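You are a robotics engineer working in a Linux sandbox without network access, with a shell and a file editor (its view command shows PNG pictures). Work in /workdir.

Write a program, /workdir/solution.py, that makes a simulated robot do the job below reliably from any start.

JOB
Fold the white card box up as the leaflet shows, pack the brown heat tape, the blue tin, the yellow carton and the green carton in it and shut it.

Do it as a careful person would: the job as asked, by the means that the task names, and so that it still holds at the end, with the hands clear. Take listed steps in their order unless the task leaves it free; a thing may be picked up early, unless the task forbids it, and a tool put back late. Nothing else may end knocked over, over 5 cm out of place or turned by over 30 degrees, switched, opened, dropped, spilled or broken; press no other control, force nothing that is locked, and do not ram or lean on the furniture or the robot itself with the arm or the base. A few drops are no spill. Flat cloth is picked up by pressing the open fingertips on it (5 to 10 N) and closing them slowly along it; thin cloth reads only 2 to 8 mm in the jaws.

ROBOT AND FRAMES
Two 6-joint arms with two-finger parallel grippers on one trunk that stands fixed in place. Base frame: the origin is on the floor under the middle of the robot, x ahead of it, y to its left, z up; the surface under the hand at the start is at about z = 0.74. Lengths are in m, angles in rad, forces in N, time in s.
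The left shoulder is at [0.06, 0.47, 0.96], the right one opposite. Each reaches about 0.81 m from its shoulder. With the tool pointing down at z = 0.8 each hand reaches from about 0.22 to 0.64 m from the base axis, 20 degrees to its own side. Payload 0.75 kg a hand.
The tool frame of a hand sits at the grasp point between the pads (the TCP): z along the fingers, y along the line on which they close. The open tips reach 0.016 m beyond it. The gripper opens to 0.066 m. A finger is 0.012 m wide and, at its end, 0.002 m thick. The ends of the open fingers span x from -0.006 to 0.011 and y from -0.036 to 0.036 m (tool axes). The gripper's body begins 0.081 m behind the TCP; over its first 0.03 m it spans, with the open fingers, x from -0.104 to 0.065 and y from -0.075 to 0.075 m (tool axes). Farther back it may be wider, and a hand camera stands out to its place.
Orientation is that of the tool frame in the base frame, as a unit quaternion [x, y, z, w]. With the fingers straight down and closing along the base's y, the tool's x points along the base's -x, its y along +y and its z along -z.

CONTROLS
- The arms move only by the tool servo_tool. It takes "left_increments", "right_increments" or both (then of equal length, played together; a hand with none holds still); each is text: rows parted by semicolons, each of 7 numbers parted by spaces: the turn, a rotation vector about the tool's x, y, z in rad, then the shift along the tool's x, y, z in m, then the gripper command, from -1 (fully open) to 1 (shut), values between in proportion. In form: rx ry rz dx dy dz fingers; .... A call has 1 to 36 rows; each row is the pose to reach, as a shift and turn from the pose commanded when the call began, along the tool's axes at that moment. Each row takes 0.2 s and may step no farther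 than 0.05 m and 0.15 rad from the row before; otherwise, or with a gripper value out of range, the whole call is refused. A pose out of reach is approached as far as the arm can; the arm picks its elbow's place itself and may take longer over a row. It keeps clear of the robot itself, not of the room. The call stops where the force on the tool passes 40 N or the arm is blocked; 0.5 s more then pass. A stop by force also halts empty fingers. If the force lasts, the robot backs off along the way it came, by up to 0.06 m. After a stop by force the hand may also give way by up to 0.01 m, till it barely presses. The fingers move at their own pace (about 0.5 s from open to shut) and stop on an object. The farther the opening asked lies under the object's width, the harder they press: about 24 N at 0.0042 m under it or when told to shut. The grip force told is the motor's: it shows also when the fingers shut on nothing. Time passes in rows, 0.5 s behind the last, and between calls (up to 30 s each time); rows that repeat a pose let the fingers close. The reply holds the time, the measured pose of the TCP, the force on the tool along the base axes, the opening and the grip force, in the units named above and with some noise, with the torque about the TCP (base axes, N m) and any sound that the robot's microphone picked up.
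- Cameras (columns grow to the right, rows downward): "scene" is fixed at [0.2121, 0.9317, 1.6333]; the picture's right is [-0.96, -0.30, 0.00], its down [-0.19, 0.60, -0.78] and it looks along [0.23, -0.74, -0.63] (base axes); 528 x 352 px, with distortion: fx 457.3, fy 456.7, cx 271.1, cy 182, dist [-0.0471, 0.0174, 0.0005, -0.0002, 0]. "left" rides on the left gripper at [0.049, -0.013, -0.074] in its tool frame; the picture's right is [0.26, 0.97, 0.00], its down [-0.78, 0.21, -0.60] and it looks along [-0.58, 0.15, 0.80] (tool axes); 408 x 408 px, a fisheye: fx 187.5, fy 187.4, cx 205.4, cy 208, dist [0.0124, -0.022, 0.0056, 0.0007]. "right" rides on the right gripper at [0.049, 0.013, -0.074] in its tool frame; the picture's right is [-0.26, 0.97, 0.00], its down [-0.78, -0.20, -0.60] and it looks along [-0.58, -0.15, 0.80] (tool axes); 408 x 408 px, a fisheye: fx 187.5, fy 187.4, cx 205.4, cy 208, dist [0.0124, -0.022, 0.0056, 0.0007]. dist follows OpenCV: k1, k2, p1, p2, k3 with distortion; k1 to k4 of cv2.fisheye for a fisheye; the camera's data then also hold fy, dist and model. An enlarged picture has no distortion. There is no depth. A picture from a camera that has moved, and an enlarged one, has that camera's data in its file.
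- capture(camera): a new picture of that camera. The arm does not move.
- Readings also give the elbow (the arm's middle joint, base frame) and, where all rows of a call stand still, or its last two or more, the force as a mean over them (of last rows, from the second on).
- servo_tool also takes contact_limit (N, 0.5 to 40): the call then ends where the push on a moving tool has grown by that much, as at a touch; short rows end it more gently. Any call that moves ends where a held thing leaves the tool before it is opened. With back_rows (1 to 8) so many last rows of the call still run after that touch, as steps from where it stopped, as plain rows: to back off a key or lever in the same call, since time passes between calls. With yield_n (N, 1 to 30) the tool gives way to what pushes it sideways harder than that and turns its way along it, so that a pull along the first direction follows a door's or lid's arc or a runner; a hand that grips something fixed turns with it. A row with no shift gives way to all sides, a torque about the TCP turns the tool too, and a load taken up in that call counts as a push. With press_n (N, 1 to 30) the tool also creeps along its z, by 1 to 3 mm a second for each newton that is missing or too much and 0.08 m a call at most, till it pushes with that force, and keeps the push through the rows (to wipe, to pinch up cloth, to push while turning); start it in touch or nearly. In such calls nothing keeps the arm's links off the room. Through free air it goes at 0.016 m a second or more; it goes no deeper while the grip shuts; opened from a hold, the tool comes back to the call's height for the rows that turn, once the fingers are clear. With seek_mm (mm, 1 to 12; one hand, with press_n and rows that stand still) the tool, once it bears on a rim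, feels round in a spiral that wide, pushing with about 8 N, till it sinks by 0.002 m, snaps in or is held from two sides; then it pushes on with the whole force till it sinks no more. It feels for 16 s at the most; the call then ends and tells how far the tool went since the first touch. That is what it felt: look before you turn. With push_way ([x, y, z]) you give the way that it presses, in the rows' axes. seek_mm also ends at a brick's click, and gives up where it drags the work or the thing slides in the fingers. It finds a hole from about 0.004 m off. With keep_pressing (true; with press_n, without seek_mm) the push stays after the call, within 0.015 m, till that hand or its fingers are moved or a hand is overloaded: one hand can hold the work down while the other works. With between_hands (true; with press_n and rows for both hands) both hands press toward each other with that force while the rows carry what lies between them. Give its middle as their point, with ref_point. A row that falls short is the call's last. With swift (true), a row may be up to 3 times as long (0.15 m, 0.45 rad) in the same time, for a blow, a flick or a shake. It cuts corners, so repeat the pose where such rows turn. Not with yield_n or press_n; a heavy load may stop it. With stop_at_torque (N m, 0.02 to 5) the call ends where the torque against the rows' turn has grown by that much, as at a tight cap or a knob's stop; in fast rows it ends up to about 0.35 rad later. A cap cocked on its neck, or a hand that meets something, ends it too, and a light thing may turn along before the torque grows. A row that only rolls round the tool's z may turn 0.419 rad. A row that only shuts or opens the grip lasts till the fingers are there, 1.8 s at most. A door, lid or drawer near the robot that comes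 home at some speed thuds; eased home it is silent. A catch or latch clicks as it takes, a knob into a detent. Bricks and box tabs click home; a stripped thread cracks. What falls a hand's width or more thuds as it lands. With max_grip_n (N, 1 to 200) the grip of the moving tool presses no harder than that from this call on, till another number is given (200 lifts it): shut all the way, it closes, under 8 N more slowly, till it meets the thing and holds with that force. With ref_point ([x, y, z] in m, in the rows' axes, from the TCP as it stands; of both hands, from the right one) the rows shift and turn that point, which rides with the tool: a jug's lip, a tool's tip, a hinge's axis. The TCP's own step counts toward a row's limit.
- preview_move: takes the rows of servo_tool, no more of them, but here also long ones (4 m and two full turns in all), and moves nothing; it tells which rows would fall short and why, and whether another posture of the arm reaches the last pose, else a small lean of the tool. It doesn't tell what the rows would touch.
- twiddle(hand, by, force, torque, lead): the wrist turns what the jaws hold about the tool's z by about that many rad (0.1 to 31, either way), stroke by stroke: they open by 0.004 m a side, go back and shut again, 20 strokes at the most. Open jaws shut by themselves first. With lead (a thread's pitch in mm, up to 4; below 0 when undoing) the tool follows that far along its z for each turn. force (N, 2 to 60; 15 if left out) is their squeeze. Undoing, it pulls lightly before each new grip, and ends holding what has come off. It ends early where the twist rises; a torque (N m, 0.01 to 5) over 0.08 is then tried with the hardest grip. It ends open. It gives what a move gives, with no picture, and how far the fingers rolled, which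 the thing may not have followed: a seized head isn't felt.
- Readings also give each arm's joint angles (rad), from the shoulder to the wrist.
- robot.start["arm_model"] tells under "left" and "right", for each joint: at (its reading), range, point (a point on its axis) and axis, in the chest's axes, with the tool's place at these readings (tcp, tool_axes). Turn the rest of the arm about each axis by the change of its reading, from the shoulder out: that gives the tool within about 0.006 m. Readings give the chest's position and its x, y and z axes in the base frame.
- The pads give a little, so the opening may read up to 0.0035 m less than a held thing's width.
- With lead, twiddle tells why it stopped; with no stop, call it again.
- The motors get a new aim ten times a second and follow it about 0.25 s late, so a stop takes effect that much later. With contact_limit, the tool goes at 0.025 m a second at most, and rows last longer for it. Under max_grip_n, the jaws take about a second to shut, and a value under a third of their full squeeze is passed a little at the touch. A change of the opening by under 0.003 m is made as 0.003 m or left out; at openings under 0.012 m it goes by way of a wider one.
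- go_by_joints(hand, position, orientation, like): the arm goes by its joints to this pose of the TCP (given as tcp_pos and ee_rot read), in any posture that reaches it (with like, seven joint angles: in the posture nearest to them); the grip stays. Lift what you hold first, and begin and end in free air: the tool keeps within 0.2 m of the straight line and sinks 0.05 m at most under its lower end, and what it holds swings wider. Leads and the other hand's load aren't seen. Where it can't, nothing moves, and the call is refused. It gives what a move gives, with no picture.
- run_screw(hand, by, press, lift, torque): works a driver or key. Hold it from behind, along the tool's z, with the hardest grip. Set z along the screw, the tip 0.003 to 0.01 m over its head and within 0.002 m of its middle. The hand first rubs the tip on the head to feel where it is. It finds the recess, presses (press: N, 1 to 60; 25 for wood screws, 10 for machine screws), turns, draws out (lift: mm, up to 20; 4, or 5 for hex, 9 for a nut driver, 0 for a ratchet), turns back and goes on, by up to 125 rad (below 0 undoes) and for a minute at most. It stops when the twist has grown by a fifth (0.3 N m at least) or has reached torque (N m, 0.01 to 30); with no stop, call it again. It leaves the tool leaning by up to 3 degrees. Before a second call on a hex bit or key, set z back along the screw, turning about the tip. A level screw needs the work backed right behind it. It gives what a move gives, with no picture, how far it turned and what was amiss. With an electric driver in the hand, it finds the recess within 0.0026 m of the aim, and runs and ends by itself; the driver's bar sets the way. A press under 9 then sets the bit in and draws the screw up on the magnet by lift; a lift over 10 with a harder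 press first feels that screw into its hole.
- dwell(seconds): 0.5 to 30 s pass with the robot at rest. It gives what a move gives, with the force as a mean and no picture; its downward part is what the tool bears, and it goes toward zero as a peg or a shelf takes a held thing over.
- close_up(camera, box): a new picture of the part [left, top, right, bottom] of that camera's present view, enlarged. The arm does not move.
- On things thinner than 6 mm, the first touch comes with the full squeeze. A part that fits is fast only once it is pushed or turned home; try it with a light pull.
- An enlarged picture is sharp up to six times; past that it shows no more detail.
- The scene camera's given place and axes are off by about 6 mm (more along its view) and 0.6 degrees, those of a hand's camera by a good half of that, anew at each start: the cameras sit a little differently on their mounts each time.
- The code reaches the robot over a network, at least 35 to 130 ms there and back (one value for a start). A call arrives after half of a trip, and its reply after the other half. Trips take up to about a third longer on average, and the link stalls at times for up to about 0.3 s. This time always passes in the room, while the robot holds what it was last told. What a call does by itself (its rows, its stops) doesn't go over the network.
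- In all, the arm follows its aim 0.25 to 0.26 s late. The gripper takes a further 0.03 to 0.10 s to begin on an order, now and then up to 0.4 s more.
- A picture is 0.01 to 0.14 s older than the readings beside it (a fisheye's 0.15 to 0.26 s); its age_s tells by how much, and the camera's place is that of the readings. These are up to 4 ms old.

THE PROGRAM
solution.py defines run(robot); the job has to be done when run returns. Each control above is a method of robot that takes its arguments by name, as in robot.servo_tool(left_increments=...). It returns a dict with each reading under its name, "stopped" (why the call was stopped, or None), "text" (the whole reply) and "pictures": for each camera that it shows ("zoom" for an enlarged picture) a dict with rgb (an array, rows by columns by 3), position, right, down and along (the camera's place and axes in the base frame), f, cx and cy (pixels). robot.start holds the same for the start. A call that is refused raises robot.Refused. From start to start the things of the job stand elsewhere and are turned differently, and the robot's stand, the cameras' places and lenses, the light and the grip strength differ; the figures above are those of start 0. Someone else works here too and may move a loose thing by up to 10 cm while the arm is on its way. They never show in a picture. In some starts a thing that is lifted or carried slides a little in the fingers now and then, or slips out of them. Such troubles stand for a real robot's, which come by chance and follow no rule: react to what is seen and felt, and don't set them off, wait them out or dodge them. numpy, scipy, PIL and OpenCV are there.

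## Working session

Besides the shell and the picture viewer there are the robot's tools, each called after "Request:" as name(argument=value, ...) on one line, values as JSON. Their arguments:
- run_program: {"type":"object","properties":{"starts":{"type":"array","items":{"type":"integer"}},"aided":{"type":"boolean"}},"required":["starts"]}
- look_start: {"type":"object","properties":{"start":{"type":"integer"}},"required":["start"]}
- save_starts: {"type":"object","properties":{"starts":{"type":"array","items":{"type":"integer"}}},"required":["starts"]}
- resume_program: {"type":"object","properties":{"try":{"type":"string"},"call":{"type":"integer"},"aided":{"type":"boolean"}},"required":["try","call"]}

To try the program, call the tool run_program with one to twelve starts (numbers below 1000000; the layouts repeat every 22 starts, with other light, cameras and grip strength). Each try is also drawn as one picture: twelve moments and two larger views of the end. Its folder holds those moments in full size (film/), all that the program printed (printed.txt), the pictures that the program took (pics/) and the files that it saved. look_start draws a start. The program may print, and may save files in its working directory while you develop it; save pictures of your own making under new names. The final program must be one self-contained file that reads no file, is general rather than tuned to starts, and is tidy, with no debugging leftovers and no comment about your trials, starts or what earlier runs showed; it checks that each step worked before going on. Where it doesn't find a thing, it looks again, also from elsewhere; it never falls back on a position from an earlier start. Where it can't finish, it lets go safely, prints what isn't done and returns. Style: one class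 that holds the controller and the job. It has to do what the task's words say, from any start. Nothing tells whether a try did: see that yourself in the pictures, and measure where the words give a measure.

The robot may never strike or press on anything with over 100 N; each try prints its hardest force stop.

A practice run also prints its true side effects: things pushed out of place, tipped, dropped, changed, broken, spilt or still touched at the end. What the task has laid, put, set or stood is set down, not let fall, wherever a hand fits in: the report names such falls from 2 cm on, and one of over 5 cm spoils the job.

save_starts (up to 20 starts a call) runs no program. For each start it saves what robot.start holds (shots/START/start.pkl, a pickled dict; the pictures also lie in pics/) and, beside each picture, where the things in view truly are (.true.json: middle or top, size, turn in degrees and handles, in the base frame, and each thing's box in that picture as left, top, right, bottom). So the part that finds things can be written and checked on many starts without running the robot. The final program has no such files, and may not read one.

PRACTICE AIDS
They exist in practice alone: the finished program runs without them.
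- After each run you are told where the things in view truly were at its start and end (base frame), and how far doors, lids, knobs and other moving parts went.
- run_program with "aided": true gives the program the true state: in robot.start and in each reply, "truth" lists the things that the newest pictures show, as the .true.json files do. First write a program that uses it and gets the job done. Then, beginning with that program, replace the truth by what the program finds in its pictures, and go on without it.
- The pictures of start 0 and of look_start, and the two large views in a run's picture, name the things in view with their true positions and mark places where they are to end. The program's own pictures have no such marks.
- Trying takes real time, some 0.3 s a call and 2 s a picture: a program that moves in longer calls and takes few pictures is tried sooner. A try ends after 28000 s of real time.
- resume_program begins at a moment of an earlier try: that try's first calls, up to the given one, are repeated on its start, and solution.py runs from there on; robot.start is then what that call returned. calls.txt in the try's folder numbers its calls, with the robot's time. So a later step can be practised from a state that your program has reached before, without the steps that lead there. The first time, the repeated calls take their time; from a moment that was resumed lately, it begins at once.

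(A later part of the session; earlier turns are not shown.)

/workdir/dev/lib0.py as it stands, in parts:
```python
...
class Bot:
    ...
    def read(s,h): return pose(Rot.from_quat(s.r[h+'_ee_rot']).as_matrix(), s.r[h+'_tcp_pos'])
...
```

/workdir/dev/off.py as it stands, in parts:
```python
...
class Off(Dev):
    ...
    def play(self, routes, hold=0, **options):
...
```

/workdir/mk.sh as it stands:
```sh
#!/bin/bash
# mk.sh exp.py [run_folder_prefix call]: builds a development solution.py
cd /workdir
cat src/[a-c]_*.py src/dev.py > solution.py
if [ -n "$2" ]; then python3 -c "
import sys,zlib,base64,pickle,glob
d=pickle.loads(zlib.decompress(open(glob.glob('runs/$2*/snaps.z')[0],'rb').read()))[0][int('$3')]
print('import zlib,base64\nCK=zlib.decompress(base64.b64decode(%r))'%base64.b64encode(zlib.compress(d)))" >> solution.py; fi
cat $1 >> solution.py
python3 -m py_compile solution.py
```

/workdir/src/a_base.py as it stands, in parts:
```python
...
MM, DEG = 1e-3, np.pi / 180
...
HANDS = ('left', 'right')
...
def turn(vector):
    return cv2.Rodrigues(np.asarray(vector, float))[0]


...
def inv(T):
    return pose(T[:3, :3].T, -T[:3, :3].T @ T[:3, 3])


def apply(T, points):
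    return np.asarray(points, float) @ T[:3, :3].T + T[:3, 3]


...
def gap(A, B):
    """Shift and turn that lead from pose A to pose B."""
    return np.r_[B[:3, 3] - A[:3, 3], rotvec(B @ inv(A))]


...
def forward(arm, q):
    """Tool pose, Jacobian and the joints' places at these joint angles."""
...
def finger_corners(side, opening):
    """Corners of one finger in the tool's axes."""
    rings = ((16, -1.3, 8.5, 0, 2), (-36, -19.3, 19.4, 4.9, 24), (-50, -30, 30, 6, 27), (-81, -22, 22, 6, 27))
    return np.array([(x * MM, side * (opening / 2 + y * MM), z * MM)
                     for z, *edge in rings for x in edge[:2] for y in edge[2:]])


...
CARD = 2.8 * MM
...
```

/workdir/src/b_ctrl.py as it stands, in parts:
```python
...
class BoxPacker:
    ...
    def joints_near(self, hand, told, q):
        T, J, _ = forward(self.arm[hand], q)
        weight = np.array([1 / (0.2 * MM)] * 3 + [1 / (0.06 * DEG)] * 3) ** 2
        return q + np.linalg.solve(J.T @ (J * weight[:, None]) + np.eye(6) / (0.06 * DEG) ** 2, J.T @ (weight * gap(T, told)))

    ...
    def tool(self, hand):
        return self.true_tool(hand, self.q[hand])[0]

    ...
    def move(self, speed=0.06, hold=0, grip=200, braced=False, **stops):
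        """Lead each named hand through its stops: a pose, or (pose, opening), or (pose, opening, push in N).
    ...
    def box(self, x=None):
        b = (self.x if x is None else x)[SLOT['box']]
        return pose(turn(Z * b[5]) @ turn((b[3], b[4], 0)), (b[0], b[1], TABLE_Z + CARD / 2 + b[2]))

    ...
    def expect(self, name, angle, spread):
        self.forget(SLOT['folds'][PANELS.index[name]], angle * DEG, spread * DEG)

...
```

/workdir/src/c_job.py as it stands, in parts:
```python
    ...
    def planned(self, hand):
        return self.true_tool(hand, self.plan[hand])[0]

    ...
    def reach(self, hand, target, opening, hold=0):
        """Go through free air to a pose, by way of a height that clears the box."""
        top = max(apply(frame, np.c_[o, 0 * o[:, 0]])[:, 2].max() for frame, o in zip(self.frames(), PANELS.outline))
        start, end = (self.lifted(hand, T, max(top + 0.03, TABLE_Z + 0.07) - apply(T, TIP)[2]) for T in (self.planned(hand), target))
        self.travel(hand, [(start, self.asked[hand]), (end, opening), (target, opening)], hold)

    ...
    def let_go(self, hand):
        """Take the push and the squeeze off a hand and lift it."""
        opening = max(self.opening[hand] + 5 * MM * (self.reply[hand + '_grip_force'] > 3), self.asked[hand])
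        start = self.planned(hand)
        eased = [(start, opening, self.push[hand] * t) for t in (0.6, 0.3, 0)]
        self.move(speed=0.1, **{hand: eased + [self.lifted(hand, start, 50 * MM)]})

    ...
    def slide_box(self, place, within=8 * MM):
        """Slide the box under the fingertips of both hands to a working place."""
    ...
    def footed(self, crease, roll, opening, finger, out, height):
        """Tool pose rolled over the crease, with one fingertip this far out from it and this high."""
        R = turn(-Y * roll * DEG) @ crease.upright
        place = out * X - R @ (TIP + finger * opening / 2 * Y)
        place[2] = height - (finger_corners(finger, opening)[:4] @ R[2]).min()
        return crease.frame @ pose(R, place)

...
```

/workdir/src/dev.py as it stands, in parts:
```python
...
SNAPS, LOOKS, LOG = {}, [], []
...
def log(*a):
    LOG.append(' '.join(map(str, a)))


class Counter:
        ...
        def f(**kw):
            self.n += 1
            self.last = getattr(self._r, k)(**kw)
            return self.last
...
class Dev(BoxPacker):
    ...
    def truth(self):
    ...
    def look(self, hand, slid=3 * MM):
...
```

```bash
cd /workdir
cat > exp/e51.py <<'EOF'


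def zoom(j, hand, tag):
    r = j.robot.close_up(camera=hand, box=[120, 130, 300, 250])
    t = j.truth()
    c = j.cr
    tips = [apply(inv(c.frame) @ j.tool(hand), finger_corners(f, j.opening[hand])[:4]) for f in (c.inner, c.outer)]
    R = c.frame[:3, :3].T
    aimq = j.joints_near(hand, j.aim[hand], j.q[hand])
    for _ in range(4): aimq = j.joints_near(hand, j.aim[hand], aimq)
    log('#%d %-8s ang %s w %.1f/%.0fN pin %s out %s F %s tq %s lag %s T %s' % (j.robot.n, tag, t.get(j.nm), j.opening[hand] * 1000, j.reply[hand + '_grip_force'],
        tips[0][tips[0][:, 2].argmin()][[0, 2]] * 1000, tips[1][tips[1][:, 2].argmin()][[0, 2]] * 1000, np.round(R @ j.reply[hand + '_force']).astype(int), np.round(100 * R @ j.reply[hand + '_ft_torque']).astype(int),
        np.round((aimq - j.q[hand]) / DEG * 10).astype(int), (t['box']['centre'][:2] - j.box()[:2, 3]) * 1000 if 'box' in t else ''))


def lever(self, hand, name, width, start, high, low, **how):
    inset, squeeze, press = 9 * MM, 16, -16 * Z

    def rim(roll, angle):
        corner = turn(-Y * angle * DEG) @ (width, 0, -CARD / 2) - (-inset, 0, CARD / 2)
        across, _, up = turn(Y * roll * DEG) @ corner
        return across - 0.095 * max(up, 0), up

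    def stroke(roll):
        angles = np.arange(roll, roll + 90)
        opening = rim(roll, angles[np.argmin([abs(rim(roll, a)[1] - rim(low, start)[1]) for a in angles])])[0]
        return self.footed(crease, roll, opening - MM, crease.inner, -inset, CARD / 2), opening - 8 * MM, press

    crease, opening, wide = self.crease(name, **how), rim(-3, start)[0], width + inset + 8 * MM
    self.cr, self.nm = crease, name
    outside = opening - inset
    self.move(speed=0.06, **{hand: [(self.footed(crease, -7, opening, crease.outer, outside + 4 * MM, h * MM), opening) for h in (22, 12)]})
    bite = self.footed(crease, low, opening, crease.inner, -inset - MM, CARD / 2)
    self.move(speed=0.02, hold=1, **{hand: [self.footed(crease, -7, opening, crease.outer, outside + 4 * MM, -CARD / 2)]})
    zoom(self, hand, 'table')
    self.move(speed=0.02, hold=1, **{hand: [self.footed(crease, low - 2, opening, crease.outer, outside - MM, -CARD / 2),
                                            bite, (bite, opening, press / 2), (bite, opening, press)]})
    zoom(self, hand, 'pressed')
    self.play({hand: [(self.plan[hand], opening - 8 * MM, press)]}, hold=3, max_grip_n=squeeze)
    zoom(self, hand, 'squeezed')
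    for roll in (0, 3, 6, 10, 15, 22):
        self.move(speed=0.07, hold=1, grip=squeeze, **{hand: [stroke(roll)]})
        zoom(self, hand, 'roll %d' % roll)
    self.play({hand: [(self.plan[hand], self.opening[hand] + 2 * MM, press * t) for t in (1, 0.6, 0.3, 0)]})
    self.move(speed=0.1, hold=2, **{hand: [
        (self.footed(crease, 20, wide, crease.inner, -inset - 2 * MM, 4 * MM), wide),
        self.footed(crease, 0, wide, crease.inner, -inset - 2 * MM, 25 * MM)]})
    self.expect(name, 5, 7)
    self.look(hand)


def job(j):
    lever(j, 'left', 'side+', 37 * MM, 0, 33, -3.3, along=0.045, lean=10)
EOF
./mk.sh exp/e51.py 068_start6 66; grep -n "" runs/068_start6/calls.txt | sed -n 62,72p | cut -c1-150
```

```text
62:62 121.0 s capture
63:63 124.1 s servo_tool
64:64 126.9 s servo_tool
65:65 130.3 s servo_tool
66:66 130.4 s capture
67:67 131.5 s servo_tool
68:68 133.4 s servo_tool
69:69 135.6 s servo_tool
70:70 137.8 s servo_tool
71:71 144.0 s servo_tool
72:72 146.3 s servo_tool
```

Request:
resume_program(try="068_start6", call=66, aided=true)

```text
start 6: the program ran to its end; ended at 153 s after 22 calls; force stops 0; side effects: none; picture: runs/069_start6/film.png
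truly, at the start (base frame, m): white card box middle [0.339, 0.055, 0.741], turned 175.0 degrees; brown heat tape middle [0.485, 0.256, 0.748], turned -96.0 degrees; white card box inside top [0.338, 0.053, 0.743], turned 175.0 degrees; blue tin middle [0.569, 0.033, 0.748], turned -19.0 degrees; yellow carton middle [0.556, 0.141, 0.748], turned 67.0 degrees; green carton middle [0.559, -0.07, 0.748], turned -173.0 degrees; white card box inner wall middle [0.351, 0.19, 0.741], turned to 0.0 degrees (shut 90.0, open 0.0); white card box wall top middle [0.349, 0.168, 0.741], turned to 0.0 degrees (shut 90.0, open 0.0); white card box front wall middle [0.347, 0.146, 0.741], turned to -0.0 degrees (shut 90.0, open 0.0); white card box lid middle [0.322, -0.12, 0.741], turned to 0.0 degrees (shut 90.0, open 0.0); white card box back wall middle [0.33, -0.035, 0.741], turned to -0.0 degrees (shut 90.0, open 0.0); white card box left front ear middle [0.447, 0.137, 0.741], turned to 0.0 degrees (shut 90.0, open 0.0); white card box left lid wing middle [0.413, -0.131, 0.741], turned to 0.0 degrees (shut 90.0, open 0.0); white card box right front ear middle [0.247, 0.156, 0.741], turned to 0.0 degrees (shut 90.0, open 0.0); white card box left back ear middle [0.43, -0.044, 0.741], turned to 0.0 degrees (shut 90.0, open 0.0); white card box right lid wing middle [0.232, -0.114, 0.741], turned to 0.0 degrees (shut 90.0, open 0.0)
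truly, at the end (base frame, m): white card box middle [0.367, 0.058, 0.742], turned 174.0 degrees; brown heat tape middle [0.485, 0.256, 0.748], turned -96.0 degrees; white card box inside top [0.366, 0.056, 0.743], turned 174.0 degrees; blue tin middle [0.569, 0.033, 0.748], turned -19.0 degrees; yellow carton middle [0.556, 0.141, 0.748], turned 67.0 degrees; green carton middle [0.559, -0.07, 0.748], turned -173.0 degrees; white card box left side middle [0.467, 0.048, 0.742], turned to 0.7 degrees (shut 90.0, open 0.0); white card box left front ear middle [0.475, 0.139, 0.742], turned to 0.0 degrees (shut 90.0, open 0.0); white card box front wall middle [0.375, 0.148, 0.742], turned to 0.2 degrees (shut 90.0, open 0.0); foam ring middle [0.393, -0.385, 0.768], turned -90.0 degrees; white card box wall top middle [0.377, 0.17, 0.742], turned to -0.0 degrees (shut 90.0, open 0.0); white card box left back ear middle [0.458, -0.041, 0.742], turned to 0.1 degrees (shut 90.0, open 0.0); foam ring middle [0.317, -0.385, 0.768], turned -90.0 degrees; white card box inner wall middle [0.38, 0.192, 0.742], turned to -0.0 degrees (shut 90.0, open 0.0); large sealer lid middle [0.406, -0.385, 0.752], turned to 180.0 degrees (shut 0.0, open 180.0); large vacuum sealer middle [0.303, -0.385, 0.758], turned -90.0 degrees
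truly, parts that move: white card box inner wall turns from 90 (shut) to 0 (open) degrees: 0 at the start, 0 to 0 on the way, -0 at the end; white card box wall top turns from 90 (shut) to 0 (open) degrees: 0 at the start, 0 to 0 on the way, -0 at the end; white card box front wall turns from 90 (shut) to 0 (open) degrees: -0 at the start, -0 to 0.2 on the way, 0.2 at the end; white card box lid turns from 90 (shut) to 0 (open) degrees: 0 at the start, -0.2 to 0 on the way, -0.1 at the end; white card box back wall turns from 90 (shut) to 0 (open) degrees: -0 at the start, -0 to 0.2 on the way, 0.1 at the end; white card box left front ear turns from 90 (shut) to 0 (open) degrees: 0 at the start, 0 to 0 on the way, 0 at the end; white card box left lid wing turns from 90 (shut) to 0 (open) degrees: 0 at the start, 0 to 0.2 on the way, 0.2 at the end; white card box right front ear turns from 90 (shut) to 0 (open) degrees: 0 at the start, -27.9 to 0.1 on the way, -12.2 at the end
```

```bash
cd /workdir; cat runs/069_start6/log.txt | cut -c1-220; ls runs/069_start6/pics | head -40; cat dev/mont.py
```

```text
#69 table    ang 0.2 w 46.1/0N pin [-4.7  6.2] out [43.0  0.2] F [-5  3  4] tq [13  9  0] lag [-1  4  2  1 -3 -1] T [-2.2 -4.5]
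#71 pressed  ang 0.2 w 45.9/0N pin [-8.8 -0.0] out [39.0 -2.6] F [ 9 -6 22] tq [26 34  6] lag [  0  25  20 -10  -1  -5] T [-2.2 -4.5]
#73 squeezed ang 0.2 w 45.1/14N pin [-8.6 -0.1] out [38.5 -2.5] F [ 6 -3 23] tq [26 57  5] lag [-1 25 19 -9 -1 -4] T [-2.2 -4.5]
#75 roll 0   ang 2.6 w 41.4/9N pin [-8.4  0.4] out [35.0  1.0] F [ 7 -4 11] tq [-5  1 -4] lag [-1 13 14 -4  7 -3] T [-4.2 -4.5]
#77 roll 3   ang 5.2 w 41.3/10N pin [-8.7 -0.0] out [34.5  2.4] F [12 -8 11] tq [ 8 34  0] lag [ 1 11 17 -5  5 -2] T [-4.2 -3.5]
#79 roll 6   ang 0.7 w 37.9/0N pin [-9.2  0.2] out [30.5  4.3] F [11 -7 10] tq [10 23 -6] lag [ 1 12 15 -4  5  3] T [-5.2 -3.5]
#81 roll 10  ang 0.7 w 37.8/0N pin [-9.5  0.1] out [29.8  6.8] F [11 -6 10] tq [13 23 -7] lag [ 2 11 16 -3  6  0] T [-5.2 -3.5]
#83 roll 15  ang 0.7 w 37.6/0N pin [-10.5   0.3] out [28.0  9.9] F [12 -7 10] tq [14 20 -7] lag [ 3 12 17 -3  5  2] T [-6.2 -2.5]
#85 roll 22  ang 0.7 w 37.4/0N pin [-11.3   0.4] out [25.5 14.5] F [ 9 -7 10] tq [14 24 -1] lag [ 3 13 15  1  8  3] T [-7.2 -1.5]
#88 lever l 369 62 -5.2 fit 0.96/159 (T-2 -4 -1)
CHECKPOINT end call 88 t 152.5
086_left.json
086_left.png
089_zoom.json
089_zoom.png
092_zoom.json
092_zoom.png
094_zoom.json
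094_zoom.png
097_zoom.json
097_zoom.png
099_zoom.json
099_zoom.png
101_zoom.json
101_zoom.png
103_zoom.json
103_zoom.png
105_zoom.json
105_zoom.png
107_zoom.json
107_zoom.png
111_left.json
111_left.png
import sys,cv2,glob,numpy as np,os
# mont.py cols scale files...   -> tmp/m.png
cols=int(sys.argv[1]); sc=float(sys.argv[2]); fs=sys.argv[3:]
ims=[]
for f in fs:
    im=cv2.imread(f); im=cv2.resize(im,None,fx=sc,fy=sc,interpolation=cv2.INTER_AREA if sc<1 else cv2.INTER_CUBIC)
    cv2.putText(im,os.path.basename(f)[:-4],(3,14),0,0.5,(0,255,255),1); ims.append(im)
H=max(i.shape[0] for i in ims); W=max(i.shape[1] for i in ims)
out=np.zeros((H*((len(ims)+cols-1)//cols),W*cols,3),np.uint8)
for k,i in enumerate(ims): out[k//cols*H:k//cols*H+i.shape[0],k%cols*W:k%cols*W+i.shape[1]]=i
cv2.imwrite('/workdir/tmp/m.png',out); print(out.shape)
```

```bash
cd /workdir; python3 dev/mont.py 3 0.7 runs/069_start6/pics/*zoom.png
```

```text
(858, 858, 3)
```

View /workdir/tmp/m.png

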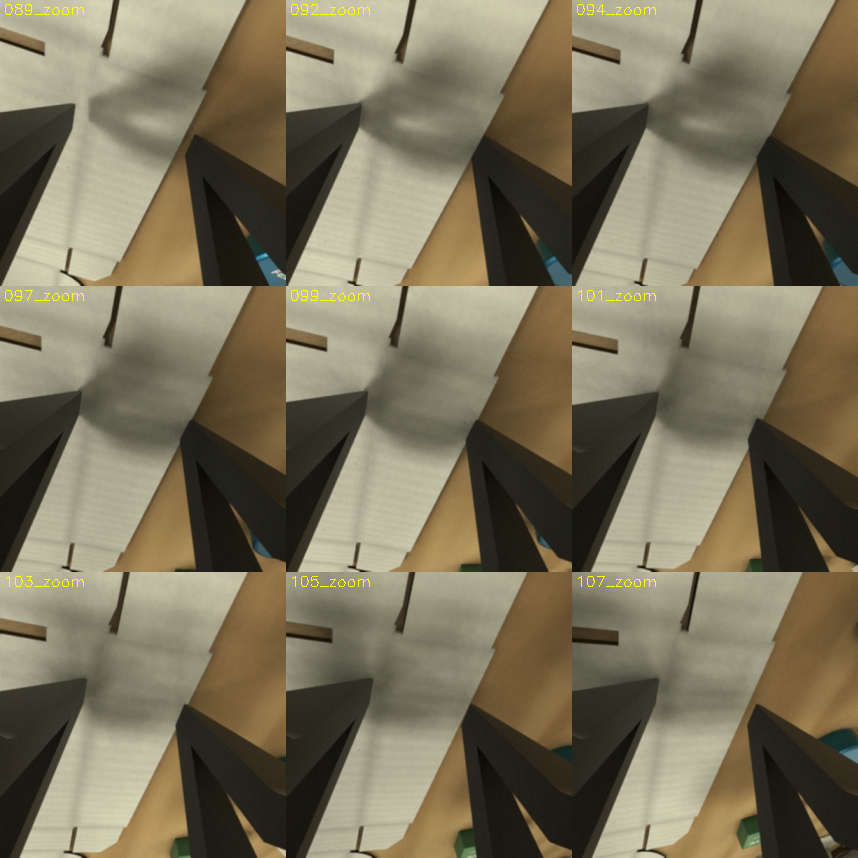

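```bash
cd /workdir; cat > exp/lev.py <<'EOF'


def tips(j, hand, c):
    t = [apply(inv(c.frame) @ j.tool(hand), finger_corners(f, j.opening[hand])[:4]) for f in (c.inner, c.outer)]
    return '[w %.1f %2.0fN z %.1f %.1f Fz %.0f]' % (j.opening[hand] * 1000, j.reply[hand + '_grip_force'], t[0][:, 2].min() * 1000, t[1][:, 2].min() * 1000, j.reply[hand + '_force'][2])


def lever(self, hand, name, width, high, low=-3.3, slow=0, span=3, more=0, squeeze=16, reserve=8, inset=9, first=16, speed=.07, tn=None, **how):
    inset, press, start = inset * MM, -first * Z, 0
    s = ''

    def rim(roll, angle):
        corner = turn(-Y * angle * DEG) @ (width, 0, -CARD / 2) - (-inset, 0, CARD / 2)
        across, _, up = turn(Y * roll * DEG) @ corner
        return across - 0.095 * max(up, 0), up

    def stroke(roll, more):
        angles = np.arange(roll, roll + 90)
        opening = rim(roll, angles[np.argmin([abs(rim(roll, a)[1] - rim(low, start)[1]) for a in angles])])[0]
        return self.footed(crease, roll, opening - MM, crease.inner, -inset - MM, CARD / 2), opening - reserve * MM, press - more * Z

    crease, opening, wide = self.crease(name, **how), rim(-3, start)[0], width + inset + 8 * MM
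    outside = opening - inset
    above = self.footed(crease, -7, opening, crease.outer, outside + 4 * MM, 25 * MM)
    if np.linalg.norm(gap(self.planned(hand), above)[:3]) > 30 * MM:
        self.reach(hand, above, opening, hold=2)
        self.look(hand)
        crease = self.crease(name, **how)
    self.move(speed=0.06, **{hand: [(self.footed(crease, -7, opening, crease.outer, outside + 4 * MM, h * MM), opening) for h in (22, 12)]})
    bite = self.footed(crease, low, opening, crease.inner, -inset - MM, CARD / 2)
    self.move(speed=0.02, hold=1, **{hand: [self.footed(crease, -7, opening, crease.outer, outside + 4 * MM, -CARD / 2),
                                            self.footed(crease, -6, opening, crease.outer, outside - MM, -CARD / 2),
                                            bite, (bite, opening, press / 2), (bite, opening, press)]})
    self.play({hand: [(self.plan[hand], opening - reserve * MM, press)]}, hold=3, max_grip_n=squeeze)
    s += tips(self, hand, crease)
    r0 = low
    if slow:
        self.move(speed=0.07, hold=1, grip=squeeze, **{hand: [stroke(roll, more) for roll in np.linspace(low, low + span, slow + 1)[1:]]})
        s += tips(self, hand, crease); r0 = low + span
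    self.move(speed=speed, hold=1, grip=squeeze, **{hand: [stroke(roll, more) for roll in np.linspace(r0, high, 5)[1:]]})
    s += tips(self, hand, crease)
    self.robot.capture(camera=hand); t = self.truth(); got = sum(t.get(n, -99) for n in (tn or [name]))
    self.move(speed=speed, grip=squeeze, **{hand: [stroke(roll, more) for roll in np.linspace(high, 2, 3)[1:]]})
    self.play({hand: [(self.plan[hand], wide, press * t) for t in (1, 0.6, 0.3, 0)]})
    self.move(speed=0.1, hold=2, **{hand: [(self.footed(crease, 0, wide, crease.inner, -inset - 2 * MM, 4 * MM), wide),
                                           self.footed(crease, 0, wide, crease.inner, -inset - 2 * MM, 25 * MM)]})
    self.expect(name, 1, 2)
    self.look(hand, 5 * MM); LOG.pop()
    return '%4.1f %s x %.0f rest %s' % (got, s, self.box()[0, 3] * 1000, self.truth().get(name))


def trials(j, hand, name, width, base, variants):
    for v in variants:
        try:
            log(name, lever(j, hand, name, width, **{**base, **v}), v)
        except Setback as e:
            log(name, 'SETBACK', e, v); j.let_go(hand)
        if np.linalg.norm(gap(j.box(), j.place)[:2]) > 12 * MM:
            n = len(LOG); j.slide_box(j.place); del LOG[n:]
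EOF
cat > exp/e52.py <<'EOF'


def job(j):
    j.place = j.box()
    trials(j, 'left', 'side+', 37 * MM, dict(high=12, along=0.045, lean=10), [
        {}, dict(slow=8), dict(more=8), dict(slow=8, more=8), dict(lean=2), dict(lean=2, slow=8, more=8),
        dict(squeeze=10), dict(squeeze=10, slow=8, more=8), dict(squeeze=24, slow=8, more=8), dict(low=-4.5, slow=10, span=4, more=8)])
EOF
cat exp/lev.py exp/e52.py > tmp/e.py; ./mk.sh tmp/e.py 068_start6 66
```

```text
(no output)
```

Request:
resume_program(try="068_start6", call=66, aided=true)

```text
start 6: the program ran to its end; ended at 392 s after 142 calls; force stops 0; side effects: none; picture: runs/070_start6/film.png
truly, at the start (base frame, m): white card box middle [0.339, 0.055, 0.741], turned 175.0 degrees; brown heat tape middle [0.485, 0.256, 0.748], turned -96.0 degrees; white card box inside top [0.338, 0.053, 0.743], turned 175.0 degrees; blue tin middle [0.569, 0.033, 0.748], turned -19.0 degrees; yellow carton middle [0.556, 0.141, 0.748], turned 67.0 degrees; green carton middle [0.559, -0.07, 0.748], turned -173.0 degrees; white card box inner wall middle [0.351, 0.19, 0.741], turned to 0.0 degrees (shut 90.0, open 0.0); white card box wall top middle [0.349, 0.168, 0.741], turned to 0.0 degrees (shut 90.0, open 0.0); white card box front wall middle [0.347, 0.146, 0.741], turned to -0.0 degrees (shut 90.0, open 0.0); white card box lid middle [0.322, -0.12, 0.741], turned to 0.0 degrees (shut 90.0, open 0.0); white card box back wall middle [0.33, -0.035, 0.741], turned to -0.0 degrees (shut 90.0, open 0.0); white card box left front ear middle [0.447, 0.137, 0.741], turned to 0.0 degrees (shut 90.0, open 0.0); white card box left lid wing middle [0.413, -0.131, 0.741], turned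 to 0.0 degrees (shut 90.0, open 0.0); white card box right front ear middle [0.247, 0.156, 0.741], turned to 0.0 degrees (shut 90.0, open 0.0); white card box left back ear middle [0.43, -0.044, 0.741], turned to 0.0 degrees (shut 90.0, open 0.0); white card box right lid wing middle [0.232, -0.114, 0.741], turned to 0.0 degrees (shut 90.0, open 0.0)
truly, at the end (base frame, m): white card box middle [0.372, 0.055, 0.741], turned 174.0 degrees; brown heat tape middle [0.485, 0.256, 0.748], turned -96.0 degrees; white card box inside top [0.371, 0.053, 0.743], turned 174.0 degrees; blue tin middle [0.569, 0.033, 0.748], turned -19.0 degrees; yellow carton middle [0.556, 0.141, 0.748], turned 67.0 degrees; green carton middle [0.559, -0.07, 0.748], turned -173.0 degrees; folded pink t-shirt middle [0.401, 0.444, 0.771], turned -89.0 degrees; foam ring middle [0.393, -0.385, 0.768], turned -90.0 degrees; foam ring middle [0.317, -0.385, 0.768], turned -90.0 degrees; folded grey t-shirt middle [0.398, 0.447, 0.75], turned -91.0 degrees; large sealer lid middle [0.406, -0.385, 0.752], turned to 180.0 degrees (shut 0.0, open 180.0); large vacuum sealer middle [0.303, -0.385, 0.758], turned -90.0 degrees; brass thumb nut middle [0.275, -0.263, 0.773], turned -90.0 degrees; new heater bar middle [0.503, -0.385, 0.746], turned -90.0 degrees; white card box lid flap middle [0.346, -0.202, 0.742], turned to 0.3 degrees (shut 90.0, open 0.0); brass thumb nut middle [0.275, -0.507, 0.773], turned -90.0 degrees
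truly, parts that move: white card box inner wall turns from 90 (shut) to 0 (open) degrees: 0 at the start, 0 to 0 on the way, -0 at the end; white card box wall top turns from 90 (shut) to 0 (open) degrees: 0 at the start, 0 to 0 on the way, -0 at the end; white card box front wall turns from 90 (shut) to 0 (open) degrees: -0 at the start, -0 to 0.8 on the way, 0.5 at the end; white card box lid turns from 90 (shut) to 0 (open) degrees: 0 at the start, -0.1 to 0 on the way, 0 at the end; white card box back wall turns from 90 (shut) to 0 (open) degrees: -0 at the start, -0 to 0.1 on the way, 0 at the end; white card box left front ear turns from 90 (shut) to 0 (open) degrees: 0 at the start, 0 to 0.1 on the way, 0.1 at the end; white card box left lid wing turns from 90 (shut) to 0 (open) degrees: 0 at the start, 0 to 0.3 on the way, 0.3 at the end; white card box right front ear turns from 90 (shut) to 0 (open) degrees: 0 at the start, -12.1 to 0 on the way, -12 at the end
```

```bash
cd /workdir; cat runs/070_start6/log.txt | cut -c1-220
```

```text
side+  0.2 [w 44.5 14N z -0.2 -2.6 Fz 24][w 36.5  0N z 0.2 7.8 Fz 9] x 367 rest 0.2 {}
side+  1.0 [w 45.0 15N z 0.2 -2.2 Fz 22][w 39.8  5N z 0.2 0.4 Fz 11][w 37.4  0N z 0.3 8.0 Fz 9] x 360 rest 1.0 {'slow': 8}
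#97 lever l 372 58 -5.1 fit 0.97/170 (T-2 -5 +0) | side- ~87
side+ 17.9 [w 45.0 14N z -0.1 -2.4 Fz 21][w 44.0 15N z 0.2 9.3 Fz 19] x 368 rest 4.8 {'more': 8}
side+ 21.1 [w 44.8 14N z 0.2 -2.2 Fz 20][w 44.6 16N z 0.1 0.3 Fz 19][w 43.8 14N z -0.0 8.9 Fz 19] x 364 rest 6.6 {'slow': 8, 'more': 8}
side+ 21.1 [w 44.5 16N z -0.0 -2.2 Fz 22][w 39.0  4N z 0.2 8.2 Fz 10] x 356 rest 7.4 {'lean': 2}
#137 lever l 374 57 -5.0 fit 0.97/177 (T-2 -4 +0)
side+ 24.2 [w 44.2 14N z -0.1 -2.7 Fz 24][w 44.0 14N z 0.0 0.2 Fz 18][w 43.0 15N z 0.0 8.8 Fz 19] x 370 rest 8.5 {'lean': 2, 'slow': 8, 'more': 8}
side+ 26.2 [w 44.8 10N z 0.0 -2.3 Fz 23][w 43.7  8N z 0.1 9.1 Fz 11] x 366 rest 10.1 {'squeeze': 10}
side+ 28.2 [w 45.8  8N z -0.1 -2.5 Fz 22][w 45.4 10N z 0.1 0.4 Fz 18][w 44.5  8N z -0.2 9.1 Fz 20] x 362 rest 11.5 {'squeeze': 10, 'slow': 8, 'more': 8}
#178 lever l 373 58 -5.6 fit 0.95/168 (T-1 -5 -0)
side+ 28.2 [w 41.3 10N z -0.1 -2.1 Fz 20][w 41.1  9N z -0.0 0.3 Fz 20][w 40.3  9N z -0.1 8.2 Fz 18] x 366 rest 12.1 {'squeeze': 24, 'slow': 8, 'more': 8}
side+ 28.7 [w 40.3  7N z -0.2 -2.8 Fz 21][w 40.2  6N z -0.1 0.1 Fz 18][w 39.4  8N z -0.1 8.0 Fz 16] x 361 rest 12.6 {'low': -4.5, 'slow': 10, 'span': 4, 'more': 8}
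CHECKPOINT end call 208 t 391.5
```

```bash
cd /workdir
cat dev/off.py | head -60; grep -n "go_by" runs/068_start0/calls.txt runs/068_start8/calls.txt | head; cat runs/068_start0/printed.txt | head
```

```text
"""offline(start, box) -> a Dev whose moves are only checked for reach and clearance. usage: exec(open('dev/off.py').read())"""
import glob, pickle
exec(''.join(open(f).read() for f in sorted(glob.glob('/workdir/src/[a-c]_*.py'))) + open('/workdir/src/dev.py').read())
from scipy.spatial import ConvexHull, cKDTree
def _box(x, y, z, step=5):
    g = np.array(np.meshgrid(*[np.linspace(a, b, int((b - a) / step) + 2) for a, b in (x, y, z)])).reshape(3, -1).T
    lo, hi = g.min(0), g.max(0)
    return g[((g == lo) | (g == hi)).any(1)] * MM
BODY = {'rail': _box((-22, 22), (-75, 75), (-110, -81)), 'dummy': _box((-106, -55), (-22, 22), (-135, -84)), 'cam': _box((30, 65), (-25, 25), (-100, -66)), 'palm': _box((-40, 40), (-40, 40), (-230, -110))}
def hand_points(opening):
    out = dict(BODY)
    for s in (1, -1):
        r = finger_corners(s, opening).reshape(4, 4, 3); pts = []
        for a, b in zip(r, r[1:]):
            for t in np.linspace(0, 1, 14):
                c = a + t * (b - a)
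                for i, k in ((0, 1), (1, 3), (3, 2), (2, 0)): pts += [c[i] + w * (c[k] - c[i]) for w in (0, .25, .5, .75)]
        out['f%+d' % s] = np.array(pts)
    return out
class Off(Dev):
    quiet = False; talk = True; working = (); current = None
    def play(self, routes, hold=0, **options):
        import inspect
        worst = {}
        def see(k, d, what):
            if k not in worst or d < worst[k][0]: worst[k] = (d, what)
        self.last_hand = list(routes)[0]; n = max(len(r) for r in routes.values()); self.rows += n + hold; self.robot.n += 1
        for k in range(n):
            was = {h: apply(self.tool(h), TIP) for h in routes}
            for h, rows in routes.items():
                self.plan[h], self.asked[h], self.push[h] = rows[min(k, len(rows) - 1)]
                self.q[h], self.opening[h] = self.plan[h], max(self.asked[h], 0)
                T, _, pts = forward(self.arm[h], self.q[h])
                self.elbow = min(self.elbow, self.q[h][2]); see('wristbend', abs(self.q[h][4]) / DEG * MM, h[0]); see('elbow', self.q[h][2] / DEG * MM, h[0])
            if self.quiet: continue
            P = {h: {n_: apply(self.tool(h), p) for n_, p in hand_points(self.opening[h]).items()} for h in HANDS}
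            names = {h: np.concatenate([[n_] * len(p) for n_, p in P[h].items()]) for h in HANDS}
            A = {h: np.concatenate(list(P[h].values())) for h in HANDS}
            for h in HANDS:
                p = apply(inv(self.tool(h)), A[OTHER[h]])
                for n_, b in BODY.items():
                    e = np.maximum(b.min(0) - p, p - b.max(0)); d = np.where(e.max(1) < 0, e.max(1), np.linalg.norm(np.maximum(e, 0), axis=1))
                    see('hands', d.min(), h[0] + n_ + '/' + names[OTHER[h]][d.argmin()])
            d, i = cKDTree(np.r_[P['left']['f+1'], P['left']['f-1']]).query(np.r_[P['right']['f+1'], P['right']['f-1']], distance_upper_bound=.04)
            if d.min() < 1: see('hands', d.min(), 'fingers')
            for h in routes:
                for n_ in BODY:
                    see('table', P[h][n_][:, 2].min() - TABLE_Z, h[0] + n_)
                    low = P[h][n_][P[h][n_][:, 2] < .842]
                    if len(low): see('stand', low[:, 0].min() - .172, h[0] + n_)
                    for i_, F in enumerate(self.frames()):
                        p = apply(inv(F), P[h][n_]); o = PANELS.outward[i_]
                        e = np.maximum((p[:, :2] @ o.T - (PANELS.outline[i_] * o).sum(1)).max(1), 0)
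                        see('box', np.hypot(e, p[:, 2]).min(), h[0] + n_ + '/' + PANELS.names[i_])
                d = apply(self.tool(h), TIP) - was[h]; down = d[2] < -.8 * np.linalg.norm(d) and not self.push[h].any()
                for i_, F in enumerate(self.frames()):
                    if not down or abs(F[2, 2]) > .98 and F[2, 3] < TABLE_Z + .01 or (PANELS.names[i_] in self.working and not down): continue
                    p = apply(inv(F), np.r_[P[h]['f+1'], P[h]['f-1']]); o = PANELS.outward[i_]
                    e = np.maximum((p[:, :2] @ o.T - (PANELS.outline[i_] * o).sum(1)).max(1), 0)
                    see('F:' + PANELS.names[i_], np.hypot(e, p[:, 2]).min() - CARD / 2, h[0])
runs/068_start0/calls.txt:56:56 111.4 s go_by_joints
runs/068_start0/calls.txt:58:58 114.8 s go_by_joints
runs/068_start8/calls.txt:78:78 149.0 s go_by_joints
runs/068_start8/calls.txt:80:80 153.1 s go_by_joints
runs/068_start8/calls.txt:219:219 413.6 s go_by_joints
runs/068_start8/calls.txt:221:221 419.4 s go_by_joints
runs/068_start8/calls.txt:298:298 569.0 s go_by_joints
runs/068_start8/calls.txt:300:300 574.6 s go_by_joints
lifting the side- panel: the box is not where it was
FAIL stage 1 Trouble('lifting the wing- panel did not work')
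```

```bash
cd /workdir; sed -n 60,100p dev/off.py | cut -c1-200; cat > dev/t27.py <<'EOF'
exec(open('/workdir/dev/off.py').read())
import zlib
run=sys.argv[1]; a,b=int(sys.argv[2]),int(sys.argv[3])
S=pickle.loads(zlib.decompress(open('/workdir/runs/%s/snaps.z'%run,'rb').read()))[0]
for n in sorted(S):
    if a<=n<=b:
        _,d=pickle.loads(S[n]); s='#%d'%n
        for h in HANDS:
            T=forward(d['arm'][h],d['q'][h])[0]; g=gap(d['aim'][h],T); D=inv(d['aim'][h])@T
            s+=' | %s z%.3f meas-aim %s %s'%(h[0],T[2,3],g[:3]*1000,g[3:]/DEG)
        print(s)
EOF
python3 dev/t27.py 068_start0 44 72; sed -n 25,34p runs/068_start0/log.txt | cut -c1-200
```

```text
                    see('F:' + PANELS.names[i_], np.hypot(e, p[:, 2]).min() - CARD / 2, h[0])
                if self.items[0].pose is not None:
                    fing = np.r_[P[h]['f+1'], P[h]['f-1']]
                    for it in self.items:
                        if it is not self.current: see('I', distance_to_item(it, A[h]), h[0] + it.name[:2])
                    if self.current is not None:
                        see('FB', distance_to_box(self.frames(), fing[fing[:, 2] > TABLE_Z + .012]), h[0])
                    if self.carrying:
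                        if self.inhand is None: self.inhand = inv(self.inhand_tool) @ self.current.pose
                        r = item_rim(self.current, self.tool(h) @ self.inhand)
                        if r[:, 2].min() > TABLE_Z + .012: see('CB', distance_to_box(self.frames(), np.r_[r, r + .008 * Z]), self.current.name[:2])
                    else: self.inhand, self.inhand_tool = None, self.tool(h)
        lim = {'hands': 30, 'table': 30, 'stand': 20, 'box': 15, 'wristbend': 15, 'elbow': 35}
        bad = ['%s %.0f %s' % (k, d * 1000, w) for k, (d, w) in worst.items() if d * 1000 < lim.get(k, 6)]
        for k, (d, w) in worst.items():
            if k not in self.worst or d < self.worst[k][0]: self.worst[k] = (d, w, inspect.stack()[2].function)
        if bad and self.talk: print('  ', [f.function for f in inspect.stack()[1:4]][::-1], inspect.stack()[2].lineno, '; '.join(bad))
    def take(self, r):
        if r is not None: Dev.take(self, r)
    def note(self, *a, **k): pass
    def settle(self, *a, **k): pass
    def restart(self, *a): pass
    def look(self, hand, slid=0):
        self.robot.n += 1; self.pics += 1
        d = np.diag(self.cov).copy(); d[SLOT['folds']] = 1e-6; self.cov = np.diag(d)
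    def picture(self, hand): self.robot.n += 1; self.pics += 1
    def learn_white(self, view): pass
    def fit_fingers(self, *a): pass
    def tell(self, *a): pass
    def check_hold(self, *a): pass
    def note_plan(self, item, p):
        self.current = item
        self.plans.append('%s%s %s %.0f l%d>%d c%.0f' % ('SHOVE ' * (p.height > .01), item.name[:2], p.hand[0], p.heading / DEG, p.lean, p.end, p.cost))
    def see_item(self, view, item, centre, span):
        return (item.pose if span > .1 else shift(centre)), 1
    def see_again(self, hand, item, near):
        self.robot.n += 1; self.pics += 1
        return near @ pose(turn(Z * np.pi / 2)) if sys._getframe(2).f_code.co_name == 'carry' and near is not item.pose else near
    def roll_front(self, k):
        Dev.roll_front(self, k); self.heard = 'click click'
        for n, a in zip(FRONT, LOCKED): self.expect(n, a, 1)
#44 | l z0.787 meas-aim [ 5.6 -2.3  4.9] [-0.5 -0.9  0.0] | r z0.891 meas-aim [-1.2  3.9 -2.8] [ 0.9  0.5 -0.1]
#45 | l z0.787 meas-aim [ 5.6 -2.3  4.9] [-0.5 -0.9  0.0] | r z0.891 meas-aim [-1.2  3.9 -2.8] [ 0.9  0.5 -0.1]
#46 | l z0.772 meas-aim [ 1.4 -0.2  3.4] [ 0.2 -0.5 -0.1] | r z0.891 meas-aim [-1.4  3.7 -2.9] [ 0.9  0.5 -0.1]
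#47 | l z0.761 meas-aim [ 6.0 -9.9 11.7] [-1.5 -1.5 -0.3] | r z0.891 meas-aim [-1.4  3.5 -2.8] [ 0.9  0.5 -0.1]
#48 | l z0.760 meas-aim [10.9 -8.6 12.5] [-1.8 -1.6  0.2] | r z0.891 meas-aim [-1.5  3.6 -2.8] [ 0.9  0.5 -0.1]
#49 | l z0.759 meas-aim [ 10.5 -16.4  20.6] [-3.1 -2.6 -0.5] | r z0.892 meas-aim [-1.6  3.5 -2.7] [ 0.9  0.5 -0.1]
#50 | l z0.759 meas-aim [ 10.7 -16.3  20.6] [-3.0 -2.6 -0.6] | r z0.892 meas-aim [-2.0  3.1 -2.6] [ 0.9  0.5 -0.1]
#51 | l z0.772 meas-aim [ -4.0 -10.6  22.0] [-1.4 -0.3 -0.9] | r z0.892 meas-aim [-2.1  3.2 -2.4] [ 0.9  0.5 -0.1]
#52 | l z0.775 meas-aim [ -4.1   3.5 -10.8] [ 1.5  0.8 -0.5] | r z0.892 meas-aim [-2.2  3.0 -2.3] [ 0.9  0.5 -0.1]
#53 | l z0.787 meas-aim [ 3.5  1.1 -4.8] [ 0.6  0.1 -0.2] | r z0.892 meas-aim [-2.3  2.9 -2.3] [ 0.9  0.5 -0.1]
#54 | l z0.787 meas-aim [ 3.5  1.1 -4.8] [ 0.6  0.1 -0.2] | r z0.892 meas-aim [-2.3  2.9 -2.3] [ 0.9  0.5 -0.1]
#55 | l z0.835 meas-aim [  0.9   6.1 -10.1] [1.6 0.6 0.1] | r z0.892 meas-aim [-2.3  2.8 -2.1] [ 0.9  0.5 -0.1]
#57 | l z0.888 meas-aim [-1.8 -1.8 -5.9] [ 0.3  1.1 -0.1] | r z0.892 meas-aim [-2.3  2.7 -2.0] [ 0.9  0.5 -0.0]
#59 | l z0.955 meas-aim [-1.7  4.8 -9.9] [ 1.0  1.0 -0.1] | r z0.890 meas-aim [-1.5 -0.7 -2.6] [-0.1  0.5  0.0]
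#60 | l z0.955 meas-aim [-1.7  4.8 -9.9] [ 1.0  1.0 -0.1] | r z0.890 meas-aim [-1.5 -0.7 -2.6] [-0.1  0.5  0.0]
#61 | l z0.887 meas-aim [-2.4 -1.8 -7.2] [0.2 1.5 0.1] | r z0.889 meas-aim [-2.1 -1.3 -3.3] [-0.2  0.6 -0.0]
#62 | l z0.788 meas-aim [-1.1  2.5 -2.1] [ 0.3  0.3 -0.0] | r z0.889 meas-aim [-2.2 -1.4 -3.5] [-0.2  0.6 -0.0]
#63 | l z0.786 meas-aim [-1.6  3.4 -3.5] [0.3 0.3 0.0] | r z0.807 meas-aim [ -4.1  -5.1 -10.5] [-1.1  0.6 -0.1]
#64 | l z0.786 meas-aim [-1.6  3.4 -3.5] [0.3 0.3 0.0] | r z0.807 meas-aim [ -4.1  -5.1 -10.5] [-1.1  0.6 -0.1]
#65 | l z0.786 meas-aim [-1.8  3.7 -3.8] [0.4 0.3 0.0] | r z0.762 meas-aim [-5.0 -3.6 -5.1] [-0.6  0.6  0.3]
#66 | l z0.786 meas-aim [-2.0  3.9 -4.1] [0.4 0.4 0.0] | r z0.761 meas-aim [15.1 22.0 44.4] [ 4.9 -2.1 -2.1]
#67 | l z0.763 meas-aim [-5.4  0.9  2.9] [ 0.5  0.4 -0.5] | r z0.761 meas-aim [15.2 21.8 44.2] [ 4.9 -2.1 -2.1]
#68 | l z0.767 meas-aim [-16.6   4.2 -14.2] [ 2.1  2.0 -0.9] | r z0.761 meas-aim [27.9 15.9 45.6] [ 5.1 -2.9 -3.5]
#69 | l z0.777 meas-aim [-26.4   7.2 -25.3] [ 3.5  3.1 -1.8] | r z0.761 meas-aim [28.6 15.5 45.7] [ 5.1 -2.9 -3.6]
#70 | l z0.793 meas-aim [-21.0  -0.5 -12.8] [ 1.5  1.8 -1.5] | r z0.761 meas-aim [33.0 13.4 46.3] [ 5.2 -3.1 -4.1]
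#71 | l z0.789 meas-aim [-15.7  -3.5  -7.3] [ 1.2  1.0 -1.3] | r z0.761 meas-aim [32.3 13.8 46.2] [ 5.2 -3.1 -3.9]
#72 | l z0.784 meas-aim [-8.1 -2.3  0.0] [ 0.2  0.4 -0.3] | r z0.761 meas-aim [23.1 19.2 45.5] [ 5.0 -2.8 -2.9]
   #50 squeezed l w 46.0(46.1)/14N miss [ 0.9  2.7 -1.3] F [-1 -2 19]
   #51 top l w 42.0(43.4)/11N miss [ 0.6  3.3 -2.5] F [-13   8  26]
#54 stroke l 386 63 -5.5 fit 0.39/189 (T+20 -4 +3) | side- 10/T14 FAILED
#60 find_box l 402 62 -2.2 fit 0.98/304 (T+4 -3 -1)
#64 hold_down r 403 63 -2.2 fit 0.92/166 (T+3 -4 -1)
   #68 follow l w 50.8/2N miss [ 0.6  4.9 -2.3] F [-9  4 -1]
   #69 follow l w 51.7/4N miss [-8.8  4.7 -9.9] F [-11   3  -6]
   #70 follow l w 51.0/3N miss [5.4 0.6 0.2] F [-12   5   0]
   #71 follow l w 50.6/1N miss [3.6 0.2 0.5] F [-11   6   5]
   #72 follow l w 50.2/0N miss [2.0 0.2 3.4] F [-9  5 12]
```

```bash
cd /workdir; python3 - <<'EOF'
import re,glob,collections,numpy as np
D=collections.defaultdict(list)
for d in sorted(glob.glob('runs/068*')):
    pr=open(d+'/printed.txt').read()
    L=open(d+'/log.txt').read().split('\n')
    for k,l in enumerate(L):
        if 'FAILED' in l or 'STOP' in l or 'short' in l: break
        m=re.match(r"\s+felt (\S+)",l)
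        if m:
            t='\n'.join(L[k+1:k+4]); F=[[int(x) for x in f.split()] for f in re.findall(r'F \[(.*?)\]',t)]
            if len(F)==2: D[m[1]].append(F[0]+F[1])
for n,v in D.items(): v=np.array(v); print(n,len(v),v.mean(0).round(),v.std(0).round(),'max|F|',np.linalg.norm(v[:,:3],axis=1).max().round(),np.linalg.norm(v[:,3:],axis=1).max().round())
EOF
grep -h -B3 -A1 "STOP\|short" runs/068_start{8,10,13}/log.txt | cut -c1-220 | head -40; head -3 runs/068_start{8,10,13}/printed.txt
```

```text
side- 17 [ -1.  -1.  20. -11.   6.  25.] [2. 2. 2. 2. 2. 2.] max|F| 24.0 32.0
side+ 88 [ 2. -1. 22.  5. -4. 12.] [4. 3. 3. 2. 2. 3.] max|F| 31.0 22.0
top 3 [-1.  2. 23. -7. 16. 28.] [2. 1. 4. 2. 2. 3.] max|F| 29.0 36.0
wing- 2 [ -2.  -0.  22. -12.  -8.  26.] [1. 0. 4. 1. 0. 0.] max|F| 25.0 30.0
wing+ 5 [-0. -1. 21.  5.  4. 10.] [4. 4. 2. 2. 1. 0.] max|F| 27.0 15.0
flap 3 [  0.  -1.  21.  -9. -17.  25.] [2. 2. 0. 2. 3. 2.] max|F| 21.0 35.0
   felt side+ card -0.75 table -0.65 low -2.6 clear 0.6 {'along': 0.045, 'lean': 10, 'skew': np.int64(0)}
   #118 squeezed l w 45.4(46.1)/15N miss [ 0.9 -0.0 -1.0] F [ 4 -3 21]
   #119 top l w 35.0(43.4)/0N miss [-2.7  2.6 -2.8] F [ 4 -4 11]
  #120 left hand out of reach, approached as far as the arm can: row 1 (row 1: the arm can't take that pose from this posture; short by 0.0 m and 0.052 rad)
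#126 find_box l 381 59 -3.8 fit 0.96/302 (T+2 +2 -0) | front ear- -18
--
   #134 squeezed l w 40.0(46.0)/5N miss [ 2.3  1.3 -0.5] F [ 4 -3 26]
   #135 top l w 36.6(43.5)/0N miss [-2.2  3.3 -2.5] F [ 7 -4 18]
#138 stroke l 378 59 -1.9 fit 0.97/160 (T+1 +2 -0)
  #141 STOP ['lever_up', 'feel_height', 'move'] stopped in row 8 (left hand): the force on the tool passed its limit at 40 N (the readings are from 
#147 find_box l 377 58 -1.9 fit 0.96/309 (T+2 +2 -0)
--
   felt side+ card -0.96 table -0.74 low -1.9 clear 1.2 {'along': 0.045, 'lean': 10, 'skew': np.int64(0)}
   #164 squeezed l w 45.8(46.1)/14N miss [ 1.6  3.9 -1.2] F [10 -5 27]
   #165 top l w 35.0(43.5)/0N miss [-3.3  4.0 -3.1] F [ 3 -3 19]
  #166 left hand out of reach, approached as far as the arm can: row 1 (row 1: the arm can't take that pose from this posture; short by 0.0 m and 0.07 rad)
#174 find_box l 376 60 -0.2 fit 0.96/307 (T+3 +3 +0)
--
   felt side+ card -0.84 table 1.12 low 0.2 clear 1.2 {'along': 0.045, 'lean': 10, 'skew': np.int64(4)}
   #191 squeezed l w 40.0(46.1)/6N miss [-1.2 -0.1 -0.9] F [ 8 -7 28]
   #192 top l w 36.5(43.7)/0N miss [-3.3  0.7 -2.6] F [ 5 -7 15]
  #193 left hand out of reach, approached as far as the arm can: row 1 (row 1: the arm can't take that pose from this posture; short by 0.0 m and 0.07 rad)
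#201 find_box l 372 60 2.2 fit 0.96/309 (T+2 +3 -0)
--
   felt side+ card -0.52 table 1.60 low 0.2 clear 1.2 {'along': 0.045, 'lean': 10, 'skew': np.int64(0)}
   #219 squeezed l w 40.5(46.1)/8N miss [-0.7  1.1 -0.9] F [ 6 -4 27]
   #220 top l w 36.5(43.7)/0N miss [-3.0  1.3 -2.4] F [ 7 -8 15]
  #221 left hand out of reach, approached as far as the arm can: row 1 (row 1: the arm can't take that pose from this posture; short by 0.0 m and 0.07 rad)
#227 find_box l 382 55 -0.7 fit 0.96/308 (T+2 +3 -0)
--
CHECKPOINT room call 45 t 84.1
#47 lever_up l 371 68 -5.7 fit 0.97/224 (T+4 -2 -0)
   felt side- card -0.79 table -0.79 low -3.3 clear 0.0 {'along': 0.045, 'lean': 5, 'skew': np.int64(4)}
  #52 STOP ['until', 'stroke', 'lever_up'] stopped in row 1 (left hand): the force on the tool passed its limit at 40 N (the readings are from 
#58 find_box l 373 66 -6.1 fit 0.97/312 (T+4 -1 +0) | side- ~2
--
   felt side- card -0.94 table -0.69 low -1.8 clear 1.2 {'along': 0.045, 'lean': 5, 'skew': np.int64(4)}
   #102 squeezed l w 38.6(46.0)/1N miss [-0.7 -0.8 -0.8] F [ 0 -3 27]
   #103 top l w 35.9(43.4)/0N miss [-0.8 -0.7 -4.3] F [-9  1 28]
  #104 left hand out of reach, approached as far as the arm can: row 1 (row 1: the arm can't take that pose from this posture; short by 0.0 m and 0.052 rad)
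==> runs/068_start8/printed.txt <==
lifting the side+ panel: the left hand cannot reach a place
lifting the inner panel: the box is not where it was
lifting the inner panel: the left hand cannot reach a place

==> runs/068_start10/printed.txt <==
lifting the side+ panel: a move fell short
lifting the side+ panel: stopped in row 8 (left hand): the force on the tool passed its limit at 40 N (the readings are from after the stop); the commanded pose is now the measured one
lifting the side+ panel: a move fell short

==> runs/068_start13/printed.txt <==
lifting the side- panel: stopped in row 1 (left hand): the force on the tool passed its limit at 40 N (the readings are from after the stop); the commanded pose is now the measured one
lifting the side- panel: a move fell short
folding the side- panel: stopped in row 4 (left hand): the force on the tool passed its limit at 40 N (the readings are from after the stop); the commanded pose is now the measured one
```

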